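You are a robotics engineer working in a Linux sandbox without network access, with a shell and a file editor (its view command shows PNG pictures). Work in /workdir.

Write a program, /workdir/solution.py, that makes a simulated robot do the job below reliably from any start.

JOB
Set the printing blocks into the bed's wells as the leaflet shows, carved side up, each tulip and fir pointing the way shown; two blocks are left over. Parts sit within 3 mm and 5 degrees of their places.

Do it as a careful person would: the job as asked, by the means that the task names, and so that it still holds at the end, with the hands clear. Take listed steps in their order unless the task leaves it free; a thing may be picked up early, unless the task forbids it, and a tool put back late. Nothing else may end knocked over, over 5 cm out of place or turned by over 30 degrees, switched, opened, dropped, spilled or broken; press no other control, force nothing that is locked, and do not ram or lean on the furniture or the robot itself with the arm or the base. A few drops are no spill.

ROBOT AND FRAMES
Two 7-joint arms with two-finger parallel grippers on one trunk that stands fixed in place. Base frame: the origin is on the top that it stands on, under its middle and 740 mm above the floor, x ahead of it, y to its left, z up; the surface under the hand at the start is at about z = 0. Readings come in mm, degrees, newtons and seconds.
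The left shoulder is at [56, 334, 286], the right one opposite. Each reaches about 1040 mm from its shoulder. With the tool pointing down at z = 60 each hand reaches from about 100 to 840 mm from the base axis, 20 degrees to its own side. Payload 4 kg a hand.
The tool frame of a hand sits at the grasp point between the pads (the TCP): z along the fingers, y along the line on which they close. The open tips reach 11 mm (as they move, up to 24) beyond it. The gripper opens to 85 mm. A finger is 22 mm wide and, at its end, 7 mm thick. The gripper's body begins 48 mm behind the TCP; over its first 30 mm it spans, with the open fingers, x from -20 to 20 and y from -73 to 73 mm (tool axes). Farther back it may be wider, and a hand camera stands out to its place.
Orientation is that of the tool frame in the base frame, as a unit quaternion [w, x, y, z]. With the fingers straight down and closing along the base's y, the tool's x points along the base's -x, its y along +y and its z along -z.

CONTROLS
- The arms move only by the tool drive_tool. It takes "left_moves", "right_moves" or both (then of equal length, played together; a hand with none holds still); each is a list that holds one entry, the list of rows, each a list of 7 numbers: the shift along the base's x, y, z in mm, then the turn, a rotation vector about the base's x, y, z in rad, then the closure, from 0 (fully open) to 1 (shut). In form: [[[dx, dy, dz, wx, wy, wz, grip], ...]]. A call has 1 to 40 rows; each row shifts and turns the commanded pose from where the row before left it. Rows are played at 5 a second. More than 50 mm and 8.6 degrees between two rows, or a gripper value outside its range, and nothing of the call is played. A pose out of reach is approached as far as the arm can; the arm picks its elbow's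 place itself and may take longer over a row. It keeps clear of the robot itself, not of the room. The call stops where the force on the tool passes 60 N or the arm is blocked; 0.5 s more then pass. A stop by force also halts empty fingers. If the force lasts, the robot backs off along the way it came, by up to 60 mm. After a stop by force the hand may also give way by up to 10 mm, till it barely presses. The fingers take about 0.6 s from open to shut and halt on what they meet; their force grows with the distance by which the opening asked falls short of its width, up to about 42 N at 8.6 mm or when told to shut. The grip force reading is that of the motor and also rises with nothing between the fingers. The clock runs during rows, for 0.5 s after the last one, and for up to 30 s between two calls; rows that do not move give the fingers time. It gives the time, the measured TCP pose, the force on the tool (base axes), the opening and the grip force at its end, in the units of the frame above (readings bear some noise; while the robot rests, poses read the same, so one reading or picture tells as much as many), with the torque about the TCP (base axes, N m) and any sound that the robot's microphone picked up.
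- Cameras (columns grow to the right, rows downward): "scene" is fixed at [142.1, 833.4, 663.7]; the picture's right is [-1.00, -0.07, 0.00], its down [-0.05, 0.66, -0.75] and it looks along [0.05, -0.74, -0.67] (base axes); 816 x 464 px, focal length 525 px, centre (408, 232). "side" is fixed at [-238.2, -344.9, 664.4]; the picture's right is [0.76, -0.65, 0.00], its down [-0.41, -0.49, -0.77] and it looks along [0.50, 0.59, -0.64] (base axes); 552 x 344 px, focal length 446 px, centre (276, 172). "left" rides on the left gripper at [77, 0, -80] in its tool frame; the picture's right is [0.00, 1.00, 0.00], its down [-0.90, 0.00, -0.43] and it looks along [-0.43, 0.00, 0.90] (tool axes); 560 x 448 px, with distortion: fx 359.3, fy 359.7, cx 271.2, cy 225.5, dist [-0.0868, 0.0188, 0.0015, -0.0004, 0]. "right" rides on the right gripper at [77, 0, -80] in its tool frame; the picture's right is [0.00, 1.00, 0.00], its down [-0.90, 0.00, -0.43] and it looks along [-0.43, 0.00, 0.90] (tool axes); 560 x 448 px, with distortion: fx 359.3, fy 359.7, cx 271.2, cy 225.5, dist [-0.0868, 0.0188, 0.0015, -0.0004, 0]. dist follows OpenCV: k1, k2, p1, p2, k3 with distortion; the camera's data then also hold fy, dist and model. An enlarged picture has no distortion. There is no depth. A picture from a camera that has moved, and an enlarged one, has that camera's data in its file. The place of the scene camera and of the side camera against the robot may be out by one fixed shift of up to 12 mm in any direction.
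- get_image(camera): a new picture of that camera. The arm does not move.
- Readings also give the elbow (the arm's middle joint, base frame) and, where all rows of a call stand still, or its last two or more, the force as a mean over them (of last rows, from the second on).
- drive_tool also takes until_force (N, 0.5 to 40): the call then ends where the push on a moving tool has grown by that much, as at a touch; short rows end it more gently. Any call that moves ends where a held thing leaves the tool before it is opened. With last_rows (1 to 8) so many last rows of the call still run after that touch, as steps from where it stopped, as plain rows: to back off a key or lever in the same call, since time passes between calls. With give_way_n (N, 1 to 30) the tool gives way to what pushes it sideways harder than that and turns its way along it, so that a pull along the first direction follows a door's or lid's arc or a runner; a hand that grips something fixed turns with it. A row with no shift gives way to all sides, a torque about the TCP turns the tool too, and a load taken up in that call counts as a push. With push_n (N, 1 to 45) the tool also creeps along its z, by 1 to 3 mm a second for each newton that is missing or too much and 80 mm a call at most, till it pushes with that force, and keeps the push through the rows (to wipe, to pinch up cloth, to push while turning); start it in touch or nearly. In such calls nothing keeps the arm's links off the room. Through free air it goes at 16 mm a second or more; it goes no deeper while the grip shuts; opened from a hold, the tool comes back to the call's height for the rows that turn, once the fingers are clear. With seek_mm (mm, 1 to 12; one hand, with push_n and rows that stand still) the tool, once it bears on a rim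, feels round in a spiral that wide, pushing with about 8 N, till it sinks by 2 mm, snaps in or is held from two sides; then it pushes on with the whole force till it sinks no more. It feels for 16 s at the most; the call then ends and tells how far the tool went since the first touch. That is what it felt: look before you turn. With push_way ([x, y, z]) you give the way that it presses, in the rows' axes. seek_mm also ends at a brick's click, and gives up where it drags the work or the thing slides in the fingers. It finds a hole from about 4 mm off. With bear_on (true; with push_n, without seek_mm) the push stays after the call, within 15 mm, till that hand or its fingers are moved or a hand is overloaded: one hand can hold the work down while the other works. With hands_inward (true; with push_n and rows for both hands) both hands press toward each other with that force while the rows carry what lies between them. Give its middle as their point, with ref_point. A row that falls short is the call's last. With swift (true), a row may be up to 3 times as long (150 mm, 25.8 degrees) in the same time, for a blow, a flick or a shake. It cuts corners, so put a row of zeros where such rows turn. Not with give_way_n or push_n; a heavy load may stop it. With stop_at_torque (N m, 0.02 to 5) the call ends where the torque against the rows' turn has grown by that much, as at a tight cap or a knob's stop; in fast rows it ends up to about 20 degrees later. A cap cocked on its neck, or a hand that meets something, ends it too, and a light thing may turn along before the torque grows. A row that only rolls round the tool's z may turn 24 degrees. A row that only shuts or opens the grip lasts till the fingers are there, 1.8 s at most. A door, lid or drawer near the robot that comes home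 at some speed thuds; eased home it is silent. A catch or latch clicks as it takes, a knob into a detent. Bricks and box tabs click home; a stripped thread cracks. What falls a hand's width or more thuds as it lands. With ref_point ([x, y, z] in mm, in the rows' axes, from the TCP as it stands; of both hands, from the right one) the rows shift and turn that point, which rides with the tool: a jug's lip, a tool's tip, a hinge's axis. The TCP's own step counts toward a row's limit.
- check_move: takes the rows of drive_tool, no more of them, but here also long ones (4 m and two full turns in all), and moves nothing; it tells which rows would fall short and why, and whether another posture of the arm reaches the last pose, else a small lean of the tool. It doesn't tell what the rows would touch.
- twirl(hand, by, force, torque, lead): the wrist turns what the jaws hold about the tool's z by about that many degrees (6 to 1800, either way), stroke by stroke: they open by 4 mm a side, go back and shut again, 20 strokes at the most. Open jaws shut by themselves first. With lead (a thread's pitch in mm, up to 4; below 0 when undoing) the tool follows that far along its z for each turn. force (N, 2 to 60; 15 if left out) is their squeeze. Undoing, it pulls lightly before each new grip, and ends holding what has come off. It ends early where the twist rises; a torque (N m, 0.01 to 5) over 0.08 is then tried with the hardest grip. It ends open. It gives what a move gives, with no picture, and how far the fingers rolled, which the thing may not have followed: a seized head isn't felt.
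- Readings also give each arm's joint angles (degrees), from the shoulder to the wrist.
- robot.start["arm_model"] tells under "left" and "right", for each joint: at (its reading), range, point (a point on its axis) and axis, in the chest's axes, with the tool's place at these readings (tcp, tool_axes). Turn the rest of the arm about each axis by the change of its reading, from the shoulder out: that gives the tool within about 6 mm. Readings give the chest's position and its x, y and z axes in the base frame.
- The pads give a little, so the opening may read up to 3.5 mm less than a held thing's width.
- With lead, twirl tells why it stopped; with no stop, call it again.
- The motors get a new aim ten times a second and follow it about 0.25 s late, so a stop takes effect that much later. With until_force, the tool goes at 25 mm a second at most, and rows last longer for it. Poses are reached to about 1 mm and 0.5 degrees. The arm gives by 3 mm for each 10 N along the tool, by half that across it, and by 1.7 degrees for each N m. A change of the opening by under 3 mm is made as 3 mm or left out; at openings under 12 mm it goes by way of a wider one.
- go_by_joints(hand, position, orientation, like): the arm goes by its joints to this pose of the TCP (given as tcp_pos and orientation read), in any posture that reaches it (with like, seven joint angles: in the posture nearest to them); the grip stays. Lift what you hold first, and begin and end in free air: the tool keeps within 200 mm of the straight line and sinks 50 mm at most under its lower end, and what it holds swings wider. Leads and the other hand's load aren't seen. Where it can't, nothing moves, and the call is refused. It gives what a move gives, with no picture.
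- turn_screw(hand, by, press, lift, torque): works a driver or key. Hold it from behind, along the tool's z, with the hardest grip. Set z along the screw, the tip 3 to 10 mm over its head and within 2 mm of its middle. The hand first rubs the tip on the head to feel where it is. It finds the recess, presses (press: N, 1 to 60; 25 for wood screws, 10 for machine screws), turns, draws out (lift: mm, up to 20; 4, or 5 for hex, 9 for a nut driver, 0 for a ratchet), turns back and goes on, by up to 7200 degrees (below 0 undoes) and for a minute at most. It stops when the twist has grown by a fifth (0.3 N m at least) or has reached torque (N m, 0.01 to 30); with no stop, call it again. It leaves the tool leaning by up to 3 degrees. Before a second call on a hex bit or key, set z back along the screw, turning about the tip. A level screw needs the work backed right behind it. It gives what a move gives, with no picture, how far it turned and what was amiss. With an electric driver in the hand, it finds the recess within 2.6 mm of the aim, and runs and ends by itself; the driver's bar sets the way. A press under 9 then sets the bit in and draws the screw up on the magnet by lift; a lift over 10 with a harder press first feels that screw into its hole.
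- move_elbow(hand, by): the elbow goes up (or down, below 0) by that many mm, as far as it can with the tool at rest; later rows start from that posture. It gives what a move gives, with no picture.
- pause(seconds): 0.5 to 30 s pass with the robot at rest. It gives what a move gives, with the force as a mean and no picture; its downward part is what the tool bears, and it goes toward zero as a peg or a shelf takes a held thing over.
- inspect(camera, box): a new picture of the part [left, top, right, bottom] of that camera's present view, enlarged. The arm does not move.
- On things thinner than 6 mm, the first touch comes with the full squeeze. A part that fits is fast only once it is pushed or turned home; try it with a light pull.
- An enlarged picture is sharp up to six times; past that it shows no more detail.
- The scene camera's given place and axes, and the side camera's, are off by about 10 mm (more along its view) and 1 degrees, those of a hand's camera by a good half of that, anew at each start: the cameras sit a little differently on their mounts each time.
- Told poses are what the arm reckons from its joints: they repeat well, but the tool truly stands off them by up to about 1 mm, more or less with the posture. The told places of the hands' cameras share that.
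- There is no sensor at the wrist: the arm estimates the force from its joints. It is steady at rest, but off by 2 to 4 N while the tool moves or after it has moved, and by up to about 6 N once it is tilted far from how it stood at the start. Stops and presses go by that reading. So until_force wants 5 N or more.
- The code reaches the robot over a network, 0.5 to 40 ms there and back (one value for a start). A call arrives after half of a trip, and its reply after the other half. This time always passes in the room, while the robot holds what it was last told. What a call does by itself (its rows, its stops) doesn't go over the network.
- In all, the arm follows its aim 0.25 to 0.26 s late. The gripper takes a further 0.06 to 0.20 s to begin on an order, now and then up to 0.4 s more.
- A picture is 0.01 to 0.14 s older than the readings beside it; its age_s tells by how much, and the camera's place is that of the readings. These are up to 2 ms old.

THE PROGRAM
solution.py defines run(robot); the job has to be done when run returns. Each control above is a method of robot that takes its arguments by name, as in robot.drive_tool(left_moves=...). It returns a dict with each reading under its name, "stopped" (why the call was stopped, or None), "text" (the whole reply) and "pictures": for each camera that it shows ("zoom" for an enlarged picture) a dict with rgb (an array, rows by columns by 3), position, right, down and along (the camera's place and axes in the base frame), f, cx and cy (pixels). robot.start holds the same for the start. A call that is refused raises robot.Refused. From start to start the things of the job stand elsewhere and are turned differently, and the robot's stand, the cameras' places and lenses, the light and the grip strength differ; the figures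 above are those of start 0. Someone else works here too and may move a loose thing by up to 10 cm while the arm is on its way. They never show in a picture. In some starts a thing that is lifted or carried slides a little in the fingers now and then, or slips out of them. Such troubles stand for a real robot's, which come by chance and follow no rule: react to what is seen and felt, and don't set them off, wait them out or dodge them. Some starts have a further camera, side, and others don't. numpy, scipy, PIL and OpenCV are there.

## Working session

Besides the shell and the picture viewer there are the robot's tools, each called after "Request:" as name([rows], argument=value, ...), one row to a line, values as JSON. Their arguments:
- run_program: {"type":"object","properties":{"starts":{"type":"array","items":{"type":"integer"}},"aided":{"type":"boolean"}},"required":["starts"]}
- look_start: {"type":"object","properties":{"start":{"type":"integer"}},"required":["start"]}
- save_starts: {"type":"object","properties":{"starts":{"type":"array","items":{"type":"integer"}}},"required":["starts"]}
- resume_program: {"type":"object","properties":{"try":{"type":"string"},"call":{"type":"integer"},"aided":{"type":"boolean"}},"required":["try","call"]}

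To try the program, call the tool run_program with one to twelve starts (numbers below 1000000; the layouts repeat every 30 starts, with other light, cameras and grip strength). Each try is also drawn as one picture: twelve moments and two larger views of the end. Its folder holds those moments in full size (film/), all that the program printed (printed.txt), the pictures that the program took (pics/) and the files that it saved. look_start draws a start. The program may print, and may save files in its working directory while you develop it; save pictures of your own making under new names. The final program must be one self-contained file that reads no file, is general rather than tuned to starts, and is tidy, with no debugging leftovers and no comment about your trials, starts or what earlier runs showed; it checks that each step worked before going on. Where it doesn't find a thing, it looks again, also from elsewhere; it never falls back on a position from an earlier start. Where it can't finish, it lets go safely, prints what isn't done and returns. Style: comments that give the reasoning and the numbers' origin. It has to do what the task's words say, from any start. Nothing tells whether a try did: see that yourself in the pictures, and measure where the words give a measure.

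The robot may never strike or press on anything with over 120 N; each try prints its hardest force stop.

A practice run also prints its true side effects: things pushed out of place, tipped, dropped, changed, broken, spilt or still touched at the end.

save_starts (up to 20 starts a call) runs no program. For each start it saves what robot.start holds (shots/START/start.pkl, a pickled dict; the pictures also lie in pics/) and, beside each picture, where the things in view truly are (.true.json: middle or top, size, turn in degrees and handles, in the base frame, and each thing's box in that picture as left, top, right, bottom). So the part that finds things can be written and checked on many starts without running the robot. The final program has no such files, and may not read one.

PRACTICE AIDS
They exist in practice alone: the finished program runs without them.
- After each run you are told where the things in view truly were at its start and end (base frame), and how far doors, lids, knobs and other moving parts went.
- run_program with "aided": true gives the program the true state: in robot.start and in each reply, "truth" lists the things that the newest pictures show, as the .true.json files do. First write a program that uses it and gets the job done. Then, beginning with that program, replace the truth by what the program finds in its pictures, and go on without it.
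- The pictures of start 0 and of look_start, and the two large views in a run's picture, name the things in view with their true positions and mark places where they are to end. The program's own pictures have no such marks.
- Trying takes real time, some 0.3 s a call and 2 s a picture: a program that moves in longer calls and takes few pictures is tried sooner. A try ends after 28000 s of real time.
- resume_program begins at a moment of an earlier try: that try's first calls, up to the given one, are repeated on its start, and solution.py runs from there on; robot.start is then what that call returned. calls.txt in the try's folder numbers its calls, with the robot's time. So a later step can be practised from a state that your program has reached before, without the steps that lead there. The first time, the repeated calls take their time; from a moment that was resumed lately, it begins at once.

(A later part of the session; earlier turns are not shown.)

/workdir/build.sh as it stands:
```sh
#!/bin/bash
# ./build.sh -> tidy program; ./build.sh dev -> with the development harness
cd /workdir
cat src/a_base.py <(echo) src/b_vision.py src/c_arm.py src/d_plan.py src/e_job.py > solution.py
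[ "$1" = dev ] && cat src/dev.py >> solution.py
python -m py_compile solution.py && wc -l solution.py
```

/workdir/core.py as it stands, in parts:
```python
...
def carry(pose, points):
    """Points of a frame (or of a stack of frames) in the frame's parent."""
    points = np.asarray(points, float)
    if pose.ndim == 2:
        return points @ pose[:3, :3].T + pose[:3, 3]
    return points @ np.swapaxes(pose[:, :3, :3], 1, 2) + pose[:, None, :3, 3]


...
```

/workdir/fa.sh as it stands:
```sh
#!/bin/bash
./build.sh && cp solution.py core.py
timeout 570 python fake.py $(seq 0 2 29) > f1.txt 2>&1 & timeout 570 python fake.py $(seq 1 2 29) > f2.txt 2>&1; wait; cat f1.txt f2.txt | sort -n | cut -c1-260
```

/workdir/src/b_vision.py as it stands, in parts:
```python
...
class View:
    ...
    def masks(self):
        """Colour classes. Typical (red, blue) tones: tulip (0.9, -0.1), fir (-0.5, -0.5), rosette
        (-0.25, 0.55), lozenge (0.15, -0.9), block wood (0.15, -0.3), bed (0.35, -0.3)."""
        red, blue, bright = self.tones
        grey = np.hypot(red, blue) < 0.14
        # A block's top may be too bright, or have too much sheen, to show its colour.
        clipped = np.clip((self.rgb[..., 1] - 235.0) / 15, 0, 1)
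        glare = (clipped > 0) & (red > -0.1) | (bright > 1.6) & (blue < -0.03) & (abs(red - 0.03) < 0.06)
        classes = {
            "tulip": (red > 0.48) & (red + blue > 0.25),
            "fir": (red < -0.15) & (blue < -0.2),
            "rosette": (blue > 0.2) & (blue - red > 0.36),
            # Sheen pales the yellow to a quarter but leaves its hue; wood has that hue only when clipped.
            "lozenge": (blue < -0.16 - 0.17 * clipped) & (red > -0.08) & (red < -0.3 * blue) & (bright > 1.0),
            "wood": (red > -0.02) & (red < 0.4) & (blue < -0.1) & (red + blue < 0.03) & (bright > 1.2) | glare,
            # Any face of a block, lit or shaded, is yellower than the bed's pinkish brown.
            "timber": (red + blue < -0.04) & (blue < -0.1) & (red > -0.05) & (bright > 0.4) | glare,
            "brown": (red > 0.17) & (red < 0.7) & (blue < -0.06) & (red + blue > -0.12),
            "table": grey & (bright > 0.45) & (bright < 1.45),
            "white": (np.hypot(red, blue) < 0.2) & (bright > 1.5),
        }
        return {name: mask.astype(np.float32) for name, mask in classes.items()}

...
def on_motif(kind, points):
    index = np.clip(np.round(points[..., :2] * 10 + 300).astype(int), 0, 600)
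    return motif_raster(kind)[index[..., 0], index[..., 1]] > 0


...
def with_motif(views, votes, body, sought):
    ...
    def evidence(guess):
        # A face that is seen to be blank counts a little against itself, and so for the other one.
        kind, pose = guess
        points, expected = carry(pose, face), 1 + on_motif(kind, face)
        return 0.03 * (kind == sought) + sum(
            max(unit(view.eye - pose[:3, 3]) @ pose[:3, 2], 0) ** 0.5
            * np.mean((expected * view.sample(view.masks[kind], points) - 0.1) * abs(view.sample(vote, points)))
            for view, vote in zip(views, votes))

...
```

View /workdir/v/a.png

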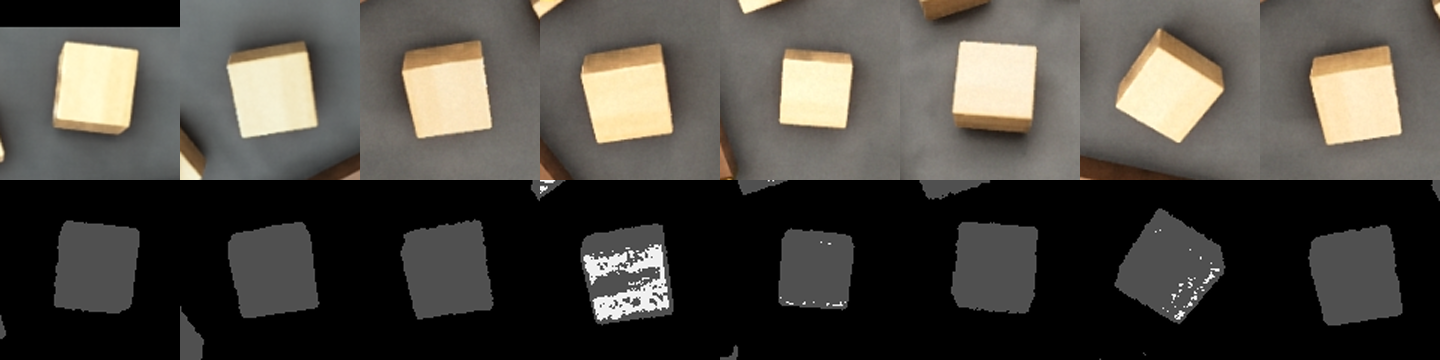

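```bash
cd /workdir && python - <<'EOF'
s=open('src/b_vision.py').read()
s=s.replace('''        clipped = np.clip((self.rgb[..., 1] - 235.0) / 15, 0, 1)
        glare = (clipped > 0) & (red > -0.1) | (bright > 1.6) & (blue < -0.03) & (abs(red - 0.03) < 0.06)
''','''        glare = (self.rgb[..., :2].min(axis=2) > 235) | (bright > 1.6) & (blue < -0.03) & (abs(red - 0.03) < 0.06)
        clipped = np.clip((self.rgb[..., 0] - 246.0) / 6, 0, 1)
''')
s=s.replace('''        points, expected = carry(pose, face), 1 + on_motif(kind, face)
''','''        points, motif = carry(pose, face), on_motif(kind, face)
        expected = 3 * motif - 1.2 if kind == "lozenge" else motif + 1  # blank wood, too, may look yellow
''')
open('src/b_vision.py','w').write(s)
EOF
./build.sh && cp solution.py core.py && python t13.py && timeout 500 python t15.py | grep -- '->' | cut -c1-40,60-250 | sed 's/votes.*->/->/' | cut -c1-170
```

```text
1869 solution.py
3 can 12 hit 6 false 0 blobs 56 share 0.89 2s
5 can 12 hit 12 false 0 blobs 51 share 0.92 2s
8 can 8 hit 8 false 0 blobs 50 share 0.94 2s
19 can 10 hit 10 false 0 blobs 56 share 0.90 2s
1 can 4 hit 4 false 0 blobs 37 share 0.95 2s
7 can 6 hit 5 false 0 blobs 40 share 0.90 2s
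10 can 6 hit 6 false 0 blobs 51 share 0.91 2s
28 can 8 hit 8 false 0 blobs 51 share 0.91 2s
12 can 7 hit 7 false 0 blobs 57 share 0.94 2s
2 can 16 hit 16 false 0 blobs 50 share 0.90 2s
16 can 13 hit 13 false 0 blobs 37 share 0.93 2s
27 can 12 hit 11 false 0 blobs 45 share 0.92 2s
3 26 tulip true [('l', [568.0, 334.0, 1999 1.98 2.98 3.98] -> [566.7 332.4  26. ] lozenge [567. 334.  20.] t90 ag 0.99
3 32 tulip true [('l', [568.0, 334.0, 197.0, 384.0, 19.0], 90)] -> [601.  381.8  26. ] lozenge [597. 383.  19.] t92 ag 0.99
3 38 tulip true [('l', [568.0, 334.0, 197.0, 384.0, 19.0], 90)] -> [567.7 332.9  26. ] lozenge [567. 333.  19.] t86 ag 0.97
3 44 tulip true [('l', [626.0, 280.0, 1397.0, 384.0, 19.0], 90)] -> [624.4 279.1  26. ] tulip [626. 279.  14.] t176 ag 1.00
3 50 tulip true [('l', [599.0, 384.0, 191.0, 419.0, 19.0], 90)] -> [602.9 377.1  12. ] lozenge [598. 383.  19.] t91 ag 0.99
3 59 fir true [('l', [541.0, 419.0, 19.00, 384.0, 19.0], 90)] -> [536.9 416.7  26. ] lozenge [540. 419.  19.] t94 ag 0.98
3 65 fir true [('l', [600.0, 385.0, 19.00, 356.0, 19.0], 90)] -> [600.1 381.4  26. ] fir [600. 386.  19.] t91 ag 0.99
3 74 fir true [('f', [201.0, 215.0, 19.0 1.96 2.67 3.56] -> [199.  216.3  26. ] fir [201. 216.  20.] t90 ag 0.94
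3 82 fir true [('f', [453.0, 166.0, 36.0.0, 215.0, 19.0], 90), ('l', [574.0, 356.0, 19.0], 90)] -> [567.6 357.8  19. ] lozenge [573. 356.  19.] t87 ag 0.98
3 89 fir true [] votes [0.99 1.98 2.9  37  26. ] lozenge [599. 383.  19.] t90 ag 0.99
3 97 fir true [] votes [0.99 1.98 2.97 38  19. ] lozenge [600. 298.  13.] t3 ag 0.98
3 103 fir true [] votes [1.   2.   2.99 .6  26. ] lozenge [544. 366.  20.] t89 ag 0.99
3 112 fir true [] votes [0.99 1.7  2.53 .6  19. ] fir [512. 421.  13.] t176 ag 0.98
3 120 fir true [('f', [453.0, 166.0, 36.2.0, 364.0, 19.0], 90), ('l', [617.0, 279.0, 19.0], 90)] -> [617.5 277.7  26. ] lozenge [617. 279.  20.] t87 ag 0.98
3 126 fir true [('l', [542.0, 362.0, 51.3.0, 365.0, 19.0], 90)] -> [540.6 362.3  26. ] fir [541. 362.  44.] t133 ag 0.96
3 132 fir true [('l', [605.0, 308.0, 19..0, 366.0, 19.0], 90)] -> [607.7 306.2  26. ] lozenge [604. 307.  19.] t88 ag 0.99
3 137 fir true [('f', [453.0, 166.0, 36.5.0, 308.0, 19.0], 90), ('l', [542.0, 366.0, 19.0], 90)] -> [539.  365.2  26. ] lozenge [541. 366.  20.] t86 ag 0.97
3 143 fir true [] votes [1.   1.98 1.98 .9  26. ]
3 151 fir true [] votes [1.   2.   2.99 .3  26. ] fir [660. 360.  13.] t174 ag 1.00
3 157 fir true [] ->] fir [544. 367.  27.] t80 ag 0.96
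3 168 rosette true [] votes [1.   2.   2 293.1  26. ] rosette [596. 294.  13.] t179 ag 0.99
5 17 rosette true [('r', [334.0, -102.0,[0.77 1.66 2.66 3.64] -> [334.4 -97.5  19. ] rosette [ 334. -102.   22.] t89 ag 0.96
5 69 rosette true [('r', [163.0, 281.0, 0.   0.98 1.98 2.93] -> [161.5 283.2  26. ] rosette [163. 281.  21.] t92 ag 0.92
8 17 tulip true [('t', [459.0, -211.0, 3.   1.99 2.98 3.93] -> [ 454.8 -214.5   26. ] tulip [ 460. -211.   38.] t72 ag 0.98
8 42 rosette true [('r', [542.0, -376.0,[1.   1.98 2.97 3.97] -> [ 539.7 -375.7   26. ] rosette [ 542. -376.   19.] t88 ag 0.96
8 59 tulip true [('t', [558.0, -333.0, 1.99 1.94 2.93 3.93] -> [ 559.4 -332.5   26. ] tulip [ 559. -333.   20.] t88 ag 0.98
19 21 tulip true [] votes [1.   2.   2.969.   26. ] tulip [310. -67.  13.] t178 ag 0.99
19 26 tulip true [] votes [1.   1.99 2.965.1  26. ] tulip [306. -66.  14.] t177 ag 0.99
19 31 tulip true [('t', [476.0, -99.0, 1.98 1.97 2.95 3.89] -> [477.3 -99.5  19. ] tulip [476. -99.  21.] t88 ag 0.99
19 36 tulip true [('t', [476.0, -127.0, 0.98 1.95 2.94 3.93] -> [ 476.1 -127.8   26. ] tulip [ 476. -127.   21.] t90 ag 0.92
19 52 fir true [('f', [559.0, -310.0, 1985 1.82 2.81 3.79] -> [ 561.2 -307.    12. ] fir [ 560. -310.   20.] t88 ag 0.99
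19 65 rosette true [('r', [601.0, -268.0 [0.91 1.89 2.88 3.87] -> [ 601.8 -263.1   26. ] rosette [ 601. -268.   20.] t88 ag 0.96
19 72 rosette true [('r', [568.0, -303.0 [1.   1.99 2.97 3.97] -> [ 567.7 -298.9   26. ] rosette [ 568. -302.   20.] t88 ag 0.97
19 80 rosette true [('r', [474.0, -293.0s [1. 2. 3. 4.] -> [ 475.1 -290.7   26. ] rosette [ 474. -292.   33.] t179 ag 0.99
19 85 rosette true [('r', [518.0, -385.0s [1.   2.   2.99 3.98] -> [ 519.4 -382.    26. ] rosette [ 518. -384.   13.] t175 ag 0.97
19 91 rosette true [('r', [599.0, -302.0 [0.97 1.96 2.95 3.92] -> [ 601.5 -303.8   26. ] rosette [ 599. -301.   20.] t90 ag 0.95
19 112 tulip true [('t', [523.0, -414.0,[0.99 1.95 2.94 3.94] -> [ 524.2 -411.1   26. ] tulip [ 523. -414.   19.] t87 ag 0.96
19 139 fir true [] votes [0.59 1.59 2.58340.1   12. ] fir [ 224. -338.   14.] t172 ag 0.96
19 145 fir true [('f', [177.0, -267.0, 1.97 1.94 2.94 3.89] -> [ 176.3 -266.    26. ] fir [ 178. -268.   19.] t90 ag 0.99
```

```bash
cd /workdir && ./fa.sh 2>&1 | cut -c1-170
```

```text
1869 solution.py
0 OK  sim 237 cpu 20 calls 136 checks 41 noway 0 {'room': 15, 'arms': 89, 'swivel': 39} [] [] 0
1 OK  sim 227 cpu 17 calls 126 checks 41 noway 0 {'room': 50, 'arms': 34, 'swivel': 41} [] [] 0
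2 OK  sim 237 cpu 18 calls 125 checks 38 noway 0 {'room': 16, 'arms': 23, 'swivel': 44} [] [] 0
3 OK  sim 230 cpu 17 calls 126 checks 41 noway 0 {'room': 6, 'arms': 59, 'swivel': 47} [] [] 0
4 OK  sim 257 cpu 18 calls 130 checks 40 noway 0 {'room': 5, 'arms': 43, 'swivel': 61} [] [] 0
5 OK  sim 248 cpu 21 calls 128 checks 38 noway 2 {'room': 5, 'arms': 25, 'swivel': 42} [] ['Trying another way, as the right arm found no way.', 'Trying another way, as t
6 OK  sim 271 cpu 24 calls 143 checks 45 noway 3 {'room': 3, 'arms': 71, 'swivel': 58} [] [] 0
7 OK  sim 243 cpu 21 calls 131 checks 44 noway 2 {'room': 7, 'arms': 25, 'swivel': 43} [] ['Trying another way, as the left arm found no way.', 'Trying another way, as th
8 OK  sim 238 cpu 18 calls 128 checks 41 noway 0 {'room': 56, 'arms': 40, 'swivel': 45} [] [] 0
9 OK  sim 233 cpu 18 calls 128 checks 39 noway 0 {'room': 6, 'arms': 48, 'swivel': 41} [] [] 0
10 OK  sim 272 cpu 20 calls 135 checks 45 noway 0 {'room': 21, 'arms': 31, 'swivel': 54} [] [] 0
11 OK  sim 226 cpu 18 calls 126 checks 40 noway 0 {'room': 16, 'arms': 80, 'swivel': 45} [] [] 0
12 OK  sim 209 cpu 16 calls 123 checks 37 noway 0 {'room': 17, 'arms': 44, 'swivel': 42} [] [] 0
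13 OK  sim 241 cpu 20 calls 126 checks 39 noway 0 {'room': 28, 'arms': 50, 'swivel': 39} [] [] 0
14 OK  sim 284 cpu 23 calls 141 checks 44 noway 0 {'room': 14, 'arms': 54, 'swivel': 48} [] [] 0
15 OK  sim 220 cpu 16 calls 124 checks 37 noway 0 {'room': 16, 'arms': 26, 'swivel': 47} [] [] 0
16 OK  sim 252 cpu 21 calls 135 checks 41 noway 0 {'room': 21, 'arms': 23, 'swivel': 50} [] [] 0
17 OK  sim 275 cpu 22 calls 140 checks 45 noway 0 {'room': 2, 'arms': 30, 'swivel': 35} [] [] 0
18 OK  sim 222 cpu 15 calls 127 checks 39 noway 0 {'room': 13, 'arms': 34, 'swivel': 47} [] [] 0
19 OK  sim 262 cpu 23 calls 146 checks 44 noway 0 {'room': 20, 'arms': 34, 'swivel': 41} [] [] 0
20 OK  sim 239 cpu 20 calls 134 checks 41 noway 0 {'room': 5, 'arms': 32, 'swivel': 37} [] [] 0
21 OK  sim 242 cpu 19 calls 127 checks 42 noway 0 {'room': 22, 'arms': 49, 'swivel': 42} [] [] 0
22 OK  sim 242 cpu 19 calls 133 checks 41 noway 0 {'room': 0, 'arms': 35, 'swivel': 41} [] [] 0
23 OK  sim 275 cpu 23 calls 147 checks 46 noway 0 {'room': 14, 'arms': 50, 'swivel': 57} [] [] 0
24 OK  sim 241 cpu 20 calls 129 checks 43 noway 1 {'room': 2, 'arms': 50, 'swivel': 43} [] [] 0
25 OK  sim 259 cpu 18 calls 130 checks 40 noway 0 {'room': 2, 'arms': 29, 'swivel': 54} ['joints'] [] 0
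26 OK  sim 218 cpu 18 calls 123 checks 37 noway 0 {'room': 14, 'arms': 41, 'swivel': 40} [] [] 0
27 OK  sim 255 cpu 20 calls 129 checks 41 noway 1 {'room': 28, 'arms': 41, 'swivel': 54} [] [] 0
28 OK  sim 251 cpu 22 calls 127 checks 41 noway 0 {'room': 15, 'arms': 28, 'swivel': 40} [] [] 0
29 OK  sim 211 cpu 19 calls 125 checks 39 noway 1 {'room': 14, 'arms': 32, 'swivel': 49} [] [] 0
```

```bash
cd /workdir && ./build.sh dev && grep -n "^_DROP" solution.py
```

```text
1975 solution.py
1875:_DROP = 0.0; _rng = np.random.default_rng(); _HELD = []; _CASES = []
```

Request:
run_program(starts=[4,6,9,11,13,14,15,17,18,21,22,23])

```text
start 4: the program ran to its end; ended at 318 s after 230 calls; force stops 0; side effects: none; picture: runs/013_start4/film.png
truly, at the start (base frame, mm): tulip block middle [94.0, -199.0, 13.0], turned -38.0 degrees; rosette block middle [367.0, -18.0, 13.0], turned 3.0 degrees; tulip block middle [413.0, 323.0, 13.0], turned -37.0 degrees; fir block middle [197.0, -133.0, 13.0], turned -107.0 degrees; fir block middle [398.0, -110.0, 13.0], turned 106.0 degrees; rosette block middle [300.0, -44.0, 13.0], turned 6.0 degrees; rosette block middle [172.0, 289.0, 13.0], turned 173.0 degrees; tulip block middle [326.0, -156.0, 13.0], turned -28.0 degrees; tulip block middle [176.0, 511.0, 13.0], turned -165.0 degrees; fir block middle [216.0, -44.0, 13.0], turned 19.0 degrees; rosette block middle [386.0, 423.0, 13.0], turned 25.0 degrees; fir block middle [210.0, 361.0, 13.0], turned 87.0 degrees; leaflet middle [600.0, 71.0, 133.0], turned -97.0 degrees; lozenge block middle [297.0, 330.0, 13.0], turned 95.0 degrees; sample ledger middle [660.0, -408.0, 30.0], turned -94.0 degrees; lozenge block middle [297.0, 402.0, 13.0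], turned 91.0 degrees
truly, at the end (base frame, mm): tulip block middle [263.0, 122.0, 25.0], turned 0.0 degrees; rosette block middle [375.0, 122.0, 25.0], turned 0.0 degrees; tulip block middle [375.0, 234.0, 25.0], turned -90.0 degrees; fir block middle [347.0, 66.0, 25.0], turned 90.0 degrees; fir block middle [291.0, 178.0, 25.0], turned 180.0 degrees; rosette block middle [291.0, 66.0, 25.0], turned 0.0 degrees; rosette block middle [319.0, 234.0, 25.0], turned -180.0 degrees; tulip block middle [319.0, 122.0, 25.0], turned 180.0 degrees; tulip block middle [263.0, 234.0, 25.0], turned 90.0 degrees; fir block middle [347.0, 178.0, 25.0], turned 0.0 degrees; rosette block middle [235.0, 178.0, 25.0], turned 0.0 degrees; fir block middle [235.0, 66.0, 25.0], turned -90.0 degrees; lozenge block middle [297.0, 330.0, 13.0], turned 95.0 degrees; lozenge block middle [297.0, 402.0, 13.0], turned 91.0 degrees; leaflet middle [600.0, 71.0, 133.0], turned -97.0 degrees
Looking for the tulip block, as the fingers missed it.
All twelve blocks sit in their wells.
sim 318 s, real 582 s, calls 230, pics 54

start 6: the program ran to its end; ended at 313 s after 224 calls; force stops 0; side effects: none; picture: runs/013_start6/film.png
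truly, at the start (base frame, mm): tulip block middle [199.0, -157.0, 13.0], turned -174.0 degrees; rosette block middle [409.0, -32.0, 13.0], turned -2.0 degrees; tulip block middle [372.0, 377.0, 13.0], turned -41.0 degrees; fir block middle [143.0, -58.0, 13.0], turned -99.0 degrees; fir block middle [375.0, -143.0, 13.0], turned -89.0 degrees; rosette block middle [309.0, -30.0, 13.0], turned -64.0 degrees; rosette block middle [120.0, 253.0, 13.0], turned 104.0 degrees; tulip block middle [301.0, -141.0, 13.0], turned 77.0 degrees; tulip block middle [13.0, 432.0, 13.0], turned -28.0 degrees; fir block middle [150.0, 61.0, 13.0], turned 8.0 degrees; rosette block middle [278.0, 474.0, 13.0], turned -36.0 degrees; fir block middle [224.0, 368.0, 13.0], turned -63.0 degrees; leaflet middle [601.0, 250.0, 133.0], turned -95.0 degrees; lozenge block middle [297.0, 402.0, 13.0], turned 91.0 degrees; lozenge block middle [297.0, 330.0, 13.0], turned 95.0 degrees; linen cop middle [700.0, 670.0, 75.0], turned 40.0 degrees
truly, at the end (base frame, mm): tulip block middle [375.0, 234.0, 25.0], turned -90.0 degrees; rosette block middle [235.0, 178.0, 25.0], turned 90.0 degrees; tulip block middle [319.0, 122.0, 25.0], turned 180.0 degrees; fir block middle [291.0, 178.0, 25.0], turned -180.0 degrees; fir block middle [347.0, 66.0, 25.0], turned 90.0 degrees; rosette block middle [319.0, 234.0, 25.0], turned -90.0 degrees; rosette block middle [291.0, 66.0, 25.0], turned 90.0 degrees; tulip block middle [263.0, 234.0, 25.0], turned 90.0 degrees; tulip block middle [263.0, 122.0, 25.0], turned 0.0 degrees; fir block middle [347.0, 178.0, 25.0], turned 0.0 degrees; rosette block middle [375.0, 122.0, 25.0], turned -90.0 degrees; fir block middle [235.0, 66.0, 25.0], turned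 -90.0 degrees; lozenge block middle [297.0, 330.0, 13.0], turned 95.0 degrees; lozenge block middle [297.0, 402.0, 13.0], turned 91.0 degrees; leaflet middle [601.0, 250.0, 133.0], turned -95.0 degrees
All twelve blocks sit in their wells.
sim 313 s, real 575 s, calls 224, pics 50

start 9: the program ran to its end; ended at 304 s after 225 calls; force stops 0; side effects: none; picture: runs/013_start9/film.png
truly, at the start (base frame, mm): tulip block middle [179.0, -169.0, 13.0], turned 134.0 degrees; rosette block middle [399.0, -19.0, 13.0], turned -2.0 degrees; tulip block middle [395.0, 322.0, 13.0], turned 101.0 degrees; fir block middle [97.0, 19.0, 13.0], turned -78.0 degrees; fir block middle [400.0, -89.0, 13.0], turned 63.0 degrees; rosette block middle [297.0, -34.0, 13.0], turned -6.0 degrees; rosette block middle [144.0, 256.0, 13.0], turned 89.0 degrees; tulip block middle [203.0, -39.0, 13.0], turned 78.0 degrees; tulip block middle [190.0, 441.0, 13.0], turned -49.0 degrees; fir block middle [91.0, 100.0, 13.0], turned -27.0 degrees; rosette block middle [418.0, 453.0, 13.0], turned -9.0 degrees; fir block middle [214.0, 330.0, 13.0], turned -102.0 degrees; leaflet middle [606.0, 232.0, 133.0], turned -93.0 degrees; lozenge block middle [297.0, 402.0, 13.0], turned 91.0 degrees; lozenge block middle [297.0, 330.0, 13.0], turned 95.0 degrees; linen cop middle [700.0, 670.0, 75.0], turned 40.0 degrees
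truly, at the end (base frame, mm): tulip block middle [375.0, 234.0, 25.0], turned -90.0 degrees; rosette block middle [375.0, 122.0, 25.0], turned 0.0 degrees; tulip block middle [263.0, 234.0, 25.0], turned 90.0 degrees; fir block middle [291.0, 178.0, 25.0], turned 180.0 degrees; fir block middle [347.0, 178.0, 25.0], turned 0.0 degrees; rosette block middle [235.0, 178.0, 25.0], turned 0.0 degrees; rosette block middle [291.0, 66.0, 25.0], turned 90.0 degrees; tulip block middle [319.0, 122.0, 25.0], turned 180.0 degrees; tulip block middle [263.0, 122.0, 25.0], turned 0.0 degrees; fir block middle [347.0, 66.0, 25.0], turned 90.0 degrees; rosette block middle [319.0, 234.0, 25.0], turned 0.0 degrees; fir block middle [235.0, 66.0, 25.0], turned -90.0 degrees; leaflet middle [606.0, 232.0, 133.0], turned -93.0 degrees; lozenge block middle [297.0, 330.0, 13.0], turned 95.0 degrees; lozenge block middle [297.0, 402.0, 13.0], turned 91.0 degrees
Looking for the rosette block, as the fingers missed it.
All twelve blocks sit in their wells.
sim 304 s, real 551 s, calls 225, pics 51

start 11: the program ran to its end; ended at 287 s after 213 calls; force stops 0; side effects: none; picture: runs/013_start11/film.png
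truly, at the start (base frame, mm): tulip block middle [156.0, 142.0, 13.0], turned -127.0 degrees; rosette block middle [317.0, 83.0, 13.0], turned -44.0 degrees; tulip block middle [563.0, 323.0, 13.0], turned -130.0 degrees; fir block middle [96.0, 207.0, 13.0], turned -115.0 degrees; fir block middle [340.0, -55.0, 13.0], turned 55.0 degrees; rosette block middle [253.0, 135.0, 13.0], turned -58.0 degrees; rosette block middle [467.0, 420.0, 13.0], turned 44.0 degrees; tulip block middle [235.0, 51.0, 13.0], turned 70.0 degrees; tulip block middle [527.0, 647.0, 13.0], turned -102.0 degrees; fir block middle [211.0, 309.0, 13.0], turned -18.0 degrees; rosette block middle [644.0, 417.0, 13.0], turned 113.0 degrees; fir block middle [410.0, 529.0, 13.0], turned -32.0 degrees; leaflet middle [584.0, 77.0, 133.0], turned -121.0 degrees; lozenge block middle [514.0, 377.0, 13.0], turned 50.0 degrees; lozenge block middle [565.0, 428.0, 13.0], turned 46.0 degrees
truly, at the end (base frame, mm): tulip block middle [383.0, 215.0, 25.0], turned 135.0 degrees; rosette block middle [423.0, 175.0, 25.0], turned -45.0 degrees; tulip block middle [501.0, 254.0, 25.0], turned -135.0 degrees; fir block middle [283.0, 235.0, 25.0], turned -135.0 degrees; fir block middle [402.0, 274.0, 25.0], turned 135.0 degrees; rosette block middle [363.0, 314.0, 25.0], turned -45.0 degrees; rosette block middle [462.0, 294.0, 25.0], turned 45.0 degrees; tulip block middle [422.0, 334.0, 25.0], turned 45.0 degrees; tulip block middle [343.0, 254.0, 25.0], turned -45.0 degrees; fir block middle [363.0, 155.0, 25.0], turned 45.0 degrees; rosette block middle [323.0, 194.0, 25.0], turned 135.0 degrees; fir block middle [442.0, 234.0, 25.0], turned -45.0 degrees; lozenge block middle [514.0, 377.0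, 13.0], turned 50.0 degrees; leaflet middle [584.0, 77.0, 133.0], turned -121.0 degrees; lozenge block middle [565.0, 428.0, 13.0], turned 46.0 degrees
All twelve blocks sit in their wells.
sim 287 s, real 519 s, calls 213, pics 48

start 13: the program ran to its end; ended at 289 s after 211 calls; force stops 0; side effects: none; picture: runs/013_start13/film.png
truly, at the start (base frame, mm): tulip block middle [114.0, -231.0, 13.0], turned -167.0 degrees; rosette block middle [364.0, -81.0, 13.0], turned -8.0 degrees; tulip block middle [432.0, 296.0, 13.0], turned 146.0 degrees; fir block middle [129.0, -87.0, 13.0], turned -60.0 degrees; fir block middle [361.0, -197.0, 13.0], turned 86.0 degrees; rosette block middle [297.0, -80.0, 13.0], turned -5.0 degrees; rosette block middle [135.0, 151.0, 13.0], turned 144.0 degrees; tulip block middle [184.0, -185.0, 13.0], turned 161.0 degrees; tulip block middle [275.0, 522.0, 13.0], turned 94.0 degrees; fir block middle [121.0, 47.0, 13.0], turned -23.0 degrees; rosette block middle [519.0, 342.0, 13.0], turned -96.0 degrees; fir block middle [117.0, 248.0, 13.0], turned 77.0 degrees; leaflet middle [578.0, 13.0, 133.0], turned -103.0 degrees; sample ledger middle [660.0, -458.0, 30.0], turned -94.0 degrees; lozenge block middle [297.0, 280.0, 13.0], turned 95.0 degrees; sample ledger middle [660.0, -465.0, 10.0], turned -94.0 degrees
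truly, at the end (base frame, mm): tulip block middle [319.0, 72.0, 25.0], turned -179.0 degrees; rosette block middle [375.0, 72.0, 25.0], turned 0.0 degrees; tulip block middle [263.0, 184.0, 25.0], turned 90.0 degrees; fir block middle [347.0, 16.0, 25.0], turned 90.0 degrees; fir block middle [291.0, 128.0, 25.0], turned -180.0 degrees; rosette block middle [235.0, 128.0, 25.0], turned 0.0 degrees; rosette block middle [319.0, 184.0, 25.0], turned -180.0 degrees; tulip block middle [375.0, 184.0, 25.0], turned -90.0 degrees; tulip block middle [263.0, 72.0, 25.0], turned 0.0 degrees; fir block middle [347.0, 128.0, 25.0], turned 0.0 degrees; rosette block middle [291.0, 16.0, 25.0], turned -90.0 degrees; fir block middle [235.0, 16.0, 25.0], turned -89.0 degrees; leaflet middle [578.0, 13.0, 133.0], turned -103.0 degrees; lozenge block middle [297.0, 280.0, 13.0], turned 95.0 degrees; lozenge block middle [297.0, 352.0, 13.0], turned 91.0 degrees
All twelve blocks sit in their wells.
sim 289 s, real 542 s, calls 211, pics 49

start 14: the program ran to its end; ended at 340 s after 242 calls; force stops 0; side effects: none; picture: runs/013_start14/film.png
truly, at the start (base frame, mm): tulip block middle [52.0, -125.0, 13.0], turned 2.0 degrees; rosette block middle [370.0, -145.0, 13.0], turned 4.0 degrees; tulip block middle [455.0, 206.0, 13.0], turned -152.0 degrees; fir block middle [146.0, -115.0, 13.0], turned -111.0 degrees; fir block middle [359.0, -235.0, 13.0], turned 92.0 degrees; rosette block middle [304.0, -117.0, 13.0], turned -6.0 degrees; rosette block middle [139.0, 269.0, 13.0], turned 178.0 degrees; tulip block middle [229.0, -155.0, 13.0], turned 80.0 degrees; tulip block middle [125.0, 416.0, 13.0], turned 93.0 degrees; fir block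 middle [138.0, -32.0, 13.0], turned -28.0 degrees; rosette block middle [396.0, 378.0, 13.0], turned 22.0 degrees; fir block middle [205.0, 272.0, 13.0], turned 76.0 degrees; leaflet middle [553.0, -60.0, 133.0], turned -83.0 degrees; lozenge block middle [297.0, 230.0, 13.0], turned 95.0 degrees; lozenge block middle [297.0, 302.0, 13.0], turned 91.0 degrees; linen cop middle [700.0, 570.0, 75.0], turned 40.0 degrees
truly, at the end (base frame, mm): tulip block middle [375.0, 134.0, 25.0], turned -90.0 degrees; rosette block middle [235.0, 78.0, 25.0], turned 0.0 degrees; tulip block middle [319.0, 22.0, 25.0], turned 180.0 degrees; fir block middle [291.0, 78.0, 25.0], turned 180.0 degrees; fir block middle [347.0, -34.0, 25.0], turned 90.0 degrees; rosette block middle [319.0, 134.0, 25.0], turned 0.0 degrees; rosette block middle [291.0, -34.0, 25.0], turned -180.0 degrees; tulip block middle [263.0, 134.0, 25.0], turned 90.0 degrees; tulip block middle [263.0, 22.0, 25.0], turned 0.0 degrees; fir block middle [347.0, 78.0, 25.0], turned 0.0 degrees; rosette block middle [375.0, 22.0, 25.0], turned 0.0 degrees; fir block middle [235.0, -34.0, 25.0], turned -90.0 degrees; lozenge block middle [297.0, 230.0, 13.0], turned 95.0 degrees; lozenge block middle [297.0, 302.0, 13.0], turned 91.0 degrees; leaflet middle [553.0, -60.0, 133.0], turned -83.0 degrees
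Looking for the rosette block, as it slipped out of the fingers.
All twelve blocks sit in their wells.
sim 340 s, real 617 s, calls 242, pics 54

start 15: the program ran to its end; ended at 300 s after 225 calls; force stops 0; side effects: none; picture: runs/013_start15/film.png
truly, at the start (base frame, mm): tulip block middle [221.0, -206.0, 13.0], turned 107.0 degrees; rosette block middle [411.0, -141.0, 13.0], turned 120.0 degrees; tulip block middle [366.0, 250.0, 13.0], turned -169.0 degrees; fir block middle [144.0, -200.0, 13.0], turned -99.0 degrees; fir block middle [418.0, -227.0, 13.0], turned 114.0 degrees; rosette block middle [317.0, -133.0, 13.0], turned -9.0 degrees; rosette block middle [114.0, 177.0, 13.0], turned 11.0 degrees; tulip block middle [213.0, -129.0, 13.0], turned 93.0 degrees; tulip block middle [214.0, 401.0, 13.0], turned -37.0 degrees; fir block middle [95.0, -26.0, 13.0], turned -29.0 degrees; rosette block middle [349.0, 382.0, 13.0], turned 1.0 degrees; fir block middle [214.0, 322.0, 13.0], turned 144.0 degrees; leaflet middle [578.0, -60.0, 133.0], turned -91.0 degrees; sample ledger middle [660.0, -508.0, 30.0], turned -94.0 degrees; sample ledger middle [660.0, -515.0, 10.0], turned -94.0 degrees; lozenge block middle [297.0, 230.0, 13.0], turned 95.0 degrees
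truly, at the end (base frame, mm): tulip block middle [319.0, 22.0, 25.0], turned 180.0 degrees; rosette block middle [375.0, 22.0, 25.0], turned 90.0 degrees; tulip block middle [375.0, 134.0, 25.0], turned -90.0 degrees; fir block middle [235.0, -34.0, 25.0], turned -90.0 degrees; fir block middle [291.0, 78.0, 25.0], turned -180.0 degrees; rosette block middle [235.0, 78.0, 25.0], turned 0.0 degrees; rosette block middle [319.0, 134.0, 25.0], turned 0.0 degrees; tulip block middle [263.0, 134.0, 25.0], turned 90.0 degrees; tulip block middle [263.0, 22.0, 25.0], turned 0.0 degrees; fir block middle [347.0, 78.0, 25.0], turned 1.0 degrees; rosette block middle [291.0, -34.0, 25.0], turned 0.0 degrees; fir block middle [347.0, -34.0, 25.0], turned 90.0 degrees; lozenge block middle [297.0, 230.0, 13.0], turned 95.0 degrees; lozenge block middle [297.0, 302.0, 13.0], turned 91.0 degrees; leaflet middle [578.0, -60.0, 133.0], turned -91.0 degrees
Looking for the tulip block, as the fingers missed it.
All twelve blocks sit in their wells.
sim 300 s, real 544 s, calls 225, pics 51

start 17: the program ran to its end; ended at 317 s after 236 calls; force stops 0; side effects: none; picture: runs/013_start17/film.png
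truly, at the start (base frame, mm): tulip block middle [139.0, -221.0, 13.0], turned -167.0 degrees; rosette block middle [438.0, -22.0, 13.0], turned -12.0 degrees; tulip block middle [446.0, 331.0, 13.0], turned 177.0 degrees; fir block middle [157.0, -72.0, 13.0], turned -55.0 degrees; fir block middle [359.0, -22.0, 13.0], turned 98.0 degrees; rosette block middle [294.0, -66.0, 13.0], turned 2.0 degrees; rosette block middle [144.0, 252.0, 13.0], turned -178.0 degrees; tulip block middle [375.0, -142.0, 13.0], turned 59.0 degrees; tulip block middle [253.0, 511.0, 13.0], turned -104.0 degrees; fir block middle [111.0, 19.0, 13.0], turned 21.0 degrees; rosette block middle [408.0, 421.0, 13.0], turned -154.0 degrees; fir block middle [159.0, 379.0, 13.0], turned -92.0 degrees; leaflet middle [588.0, 84.0, 133.0], turned -88.0 degrees; lozenge block middle [297.0, 330.0, 13.0], turned 95.0 degrees; lozenge block middle [297.0, 402.0, 13.0], turned 91.0 degrees
truly, at the end (base frame, mm): tulip block middle [263.0, 122.0, 25.0], turned 0.0 degrees; rosette block middle [319.0, 234.0, 25.0], turned 0.0 degrees; tulip block middle [263.0, 234.0, 25.0], turned 90.0 degrees; fir block middle [347.0, 178.0, 25.0], turned 0.0 degrees; fir block middle [291.0, 178.0, 25.0], turned 180.0 degrees; rosette block middle [235.0, 178.0, 25.0], turned 0.0 degrees; rosette block middle [375.0, 122.0, 25.0], turned -180.0 degrees; tulip block middle [375.0, 234.0, 25.0], turned -90.0 degrees; tulip block middle [319.0, 122.0, 25.0], turned 180.0 degrees; fir block middle [347.0, 66.0, 25.0], turned 90.0 degrees; rosette block middle [291.0, 66.0, 25.0], turned -180.0 degrees; fir block middle [235.0, 66.0, 25.0], turned -90.0 degrees; leaflet middle [588.0, 84.0, 133.0], turned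 -88.0 degrees; lozenge block middle [297.0, 330.0, 13.0], turned 95.0 degrees; lozenge block middle [297.0, 402.0, 13.0], turned 91.0 degrees
Looking for the fir block, as it slipped out of the fingers.
All twelve blocks sit in their wells.
sim 318 s, real 583 s, calls 236, pics 52

start 18: the program ran to its end; ended at 270 s after 208 calls; force stops 0; side effects: none; picture: runs/013_start18/film.png
truly, at the start (base frame, mm): tulip block middle [268.0, -189.0, 13.0], turned 149.0 degrees; rosette block middle [383.0, -30.0, 13.0], turned -5.0 degrees; tulip block middle [416.0, 330.0, 13.0], turned -137.0 degrees; fir block middle [165.0, -80.0, 13.0], turned -76.0 degrees; fir block middle [389.0, -112.0, 13.0], turned 121.0 degrees; rosette block middle [306.0, -21.0, 13.0], turned -12.0 degrees; rosette block middle [98.0, 241.0, 13.0], turned -100.0 degrees; tulip block middle [248.0, -78.0, 13.0], turned 92.0 degrees; tulip block middle [258.0, 520.0, 13.0], turned 69.0 degrees; fir block middle [125.0, 54.0, 13.0], turned 35.0 degrees; rosette block middle [335.0, 475.0, 13.0], turned -29.0 degrees; fir block middle [235.0, 331.0, 13.0], turned 119.0 degrees; leaflet middle [581.0, 147.0, 133.0], turned -96.0 degrees; lozenge block middle [297.0, 330.0, 13.0], turned 95.0 degrees; lozenge block middle [297.0, 402.0, 13.0], turned 91.0 degrees; linen cop middle [700.0, 670.0, 75.0], turned 40.0 degrees
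truly, at the end (base frame, mm): tulip block middle [319.0, 122.0, 25.0], turned 180.0 degrees; rosette block middle [375.0, 122.0, 25.0], turned 0.0 degrees; tulip block middle [375.0, 234.0, 25.0], turned -90.0 degrees; fir block middle [347.0, 178.0, 25.0], turned 0.0 degrees; fir block middle [291.0, 178.0, 25.0], turned 180.0 degrees; rosette block middle [235.0, 178.0, 25.0], turned -90.0 degrees; rosette block middle [291.0, 66.0, 25.0], turned -90.0 degrees; tulip block middle [263.0, 234.0, 25.0], turned 90.0 degrees; tulip block middle [263.0, 122.0, 25.0], turned 0.0 degrees; fir block middle [347.0, 66.0, 25.0], turned 90.0 degrees; rosette block middle [319.0, 234.0, 25.0], turned 0.0 degrees; fir block middle [235.0, 66.0, 25.0], turned -90.0 degrees; lozenge block middle [297.0, 330.0, 13.0], turned 95.0 degrees; lozenge block middle [297.0, 402.0, 13.0], turned 91.0 degrees; leaflet middle [581.0, 147.0, 133.0], turned -96.0 degrees
Trying another way, as the right arm found no way.
All twelve blocks sit in their wells.
sim 270 s, real 495 s, calls 208, pics 47

start 21: the program ran to its end; ended at 348 s after 242 calls; force stops 0; side effects: none; picture: runs/013_start21/film.png
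truly, at the start (base frame, mm): tulip block middle [18.0, 167.0, 13.0], turned 53.0 degrees; rosette block middle [349.0, 39.0, 13.0], turned -17.0 degrees; tulip block middle [577.0, 285.0, 13.0], turned -18.0 degrees; fir block middle [106.0, 248.0, 13.0], turned -122.0 degrees; fir block middle [254.0, -6.0, 13.0], turned 62.0 degrees; rosette block middle [254.0, 134.0, 13.0], turned -46.0 degrees; rosette block middle [408.0, 487.0, 13.0], turned 94.0 degrees; tulip block middle [216.0, 83.0, 13.0], turned 5.0 degrees; tulip block middle [656.0, 480.0, 13.0], turned 69.0 degrees; fir block middle [226.0, 286.0, 13.0], turned -48.0 degrees; rosette block middle [631.0, 382.0, 13.0], turned 171.0 degrees; fir block middle [454.0, 578.0, 13.0], turned 0.0 degrees; leaflet middle [545.0, -16.0, 133.0], turned -136.0 degrees; lozenge block middle [565.0, 428.0, 13.0], turned 46.0 degrees; lozenge block middle [514.0, 377.0, 13.0], turned 50.0 degrees
truly, at the end (base frame, mm): tulip block middle [382.0, 214.0, 25.0], turned 135.0 degrees; rosette block middle [363.0, 314.0, 25.0], turned -45.0 degrees; tulip block middle [422.0, 333.0, 25.0], turned 44.0 degrees; fir block middle [283.0, 235.0, 25.0], turned -135.0 degrees; fir block middle [442.0, 234.0, 25.0], turned -45.0 degrees; rosette block middle [462.0, 294.0, 25.0], turned -135.0 degrees; rosette block middle [422.0, 175.0, 25.0], turned 45.0 degrees; tulip block middle [502.0, 254.0, 25.0], turned -135.0 degrees; tulip block middle [343.0, 254.0, 25.0], turned -45.0 degrees; fir block middle [402.0, 274.0, 25.0], turned 135.0 degrees; rosette block middle [323.0, 195.0, 25.0], turned 135.0 degrees; fir block middle [363.0, 155.0, 25.0], turned 45.0 degrees; lozenge block middle [514.0, 377.0, 13.0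], turned 50.0 degrees; lozenge block middle [565.0, 428.0, 13.0], turned 46.0 degrees; leaflet middle [545.0, -16.0, 133.0], turned -136.0 degrees
Looking for the rosette block, as the fingers missed it.
All twelve blocks sit in their wells.
sim 348 s, real 641 s, calls 242, pics 56

start 22: the program ran to its end; ended at 307 s after 224 calls; force stops 0; side effects: none; picture: runs/013_start22/film.png
truly, at the start (base frame, mm): tulip block middle [258.0, -247.0, 13.0], turned -16.0 degrees; rosette block middle [375.0, -35.0, 13.0], turned 15.0 degrees; tulip block middle [371.0, 329.0, 13.0], turned -113.0 degrees; fir block middle [174.0, -126.0, 13.0], turned -107.0 degrees; fir block middle [363.0, -137.0, 13.0], turned 86.0 degrees; rosette block middle [303.0, -37.0, 13.0], turned 15.0 degrees; rosette block middle [139.0, 212.0, 13.0], turned 65.0 degrees; tulip block middle [235.0, -146.0, 13.0], turned -8.0 degrees; tulip block middle [205.0, 574.0, 13.0], turned 140.0 degrees; fir block middle [146.0, 34.0, 13.0], turned 10.0 degrees; rosette block middle [527.0, 286.0, 13.0], turned 75.0 degrees; fir block middle [170.0, 437.0, 13.0], turned -110.0 degrees; leaflet middle [553.0, 14.0, 133.0], turned -94.0 degrees; lozenge block middle [297.0, 330.0, 13.0], turned 95.0 degrees; lozenge block middle [297.0, 402.0, 13.0], turned 91.0 degrees; sample ledger middle [660.0, -408.0, 30.0], turned -94.0 degrees
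truly, at the end (base frame, mm): tulip block middle [263.0, 122.0, 25.0], turned 0.0 degrees; rosette block middle [319.0, 234.0, 25.0], turned 0.0 degrees; tulip block middle [319.0, 122.0, 25.0], turned -180.0 degrees; fir block middle [291.0, 178.0, 25.0], turned 180.0 degrees; fir block middle [347.0, 66.0, 25.0], turned 90.0 degrees; rosette block middle [235.0, 178.0, 25.0], turned 0.0 degrees; rosette block middle [375.0, 122.0, 25.0], turned 90.0 degrees; tulip block middle [375.0, 234.0, 25.0], turned -90.0 degrees; tulip block middle [263.0, 234.0, 25.0], turned 90.0 degrees; fir block middle [347.0, 178.0, 25.0], turned 0.0 degrees; rosette block middle [291.0, 66.0, 25.0], turned 90.0 degrees; fir block middle [235.0, 66.0, 25.0], turned -90.0 degrees; leaflet middle [553.0, 14.0, 133.0], turned -94.0 degrees; lozenge block middle [297.0, 330.0, 13.0], turned 95.0 degrees; sample ledger middle [660.0, -408.0, 30.0], turned -94.0 degrees; sample ledger middle [660.0, -415.0, 10.0], turned -94.0 degrees
All twelve blocks sit in their wells.
sim 307 s, real 561 s, calls 224, pics 50

start 23: the program ran to its end; ended at 353 s after 242 calls; force stops 0; side effects: none; picture: runs/013_start23/film.png
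truly, at the start (base frame, mm): tulip block middle [232.0, -255.0, 13.0], turned 115.0 degrees; rosette block middle [373.0, -18.0, 13.0], turned 5.0 degrees; tulip block middle [359.0, 343.0, 13.0], turned 94.0 degrees; fir block middle [145.0, -114.0, 13.0], turned -78.0 degrees; fir block middle [479.0, -99.0, 13.0], turned 70.0 degrees; rosette block middle [310.0, -31.0, 13.0], turned 8.0 degrees; rosette block middle [77.0, 241.0, 13.0], turned -10.0 degrees; tulip block middle [249.0, -114.0, 13.0], turned -93.0 degrees; tulip block middle [53.0, 450.0, 13.0], turned -32.0 degrees; fir block middle [188.0, -25.0, 13.0], turned -155.0 degrees; rosette block middle [443.0, 433.0, 13.0], turned -73.0 degrees; fir block middle [142.0, 390.0, 13.0], turned -67.0 degrees; leaflet middle [562.0, 168.0, 133.0], turned -79.0 degrees; lozenge block middle [297.0, 330.0, 13.0], turned 95.0 degrees; lozenge block middle [297.0, 402.0, 13.0], turned 91.0 degrees; sample ledger middle [660.0, -408.0, 30.0], turned -94.0 degrees
truly, at the end (base frame, mm): tulip block middle [319.0, 122.0, 25.0], turned 180.0 degrees; rosette block middle [319.0, 234.0, 25.0], turned 1.0 degrees; tulip block middle [263.0, 234.0, 25.0], turned 90.0 degrees; fir block middle [347.0, 66.0, 25.0], turned 90.0 degrees; fir block middle [347.0, 178.0, 25.0], turned 0.0 degrees; rosette block middle [235.0, 178.0, 25.0], turned 0.0 degrees; rosette block middle [291.0, 66.0, 25.0], turned 0.0 degrees; tulip block middle [375.0, 234.0, 25.0], turned -90.0 degrees; tulip block middle [263.0, 122.0, 25.0], turned 0.0 degrees; fir block middle [291.0, 178.0, 25.0], turned -180.0 degrees; rosette block middle [375.0, 122.0, 25.0], turned -90.0 degrees; fir block middle [235.0, 66.0, 25.0], turned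 -90.0 degrees; leaflet middle [562.0, 168.0, 133.0], turned -79.0 degrees; lozenge block middle [297.0, 330.0, 13.0], turned 95.0 degrees; lozenge block middle [297.0, 402.0, 13.0], turned 91.0 degrees
All twelve blocks sit in their wells.
sim 353 s, real 635 s, calls 242, pics 52
```

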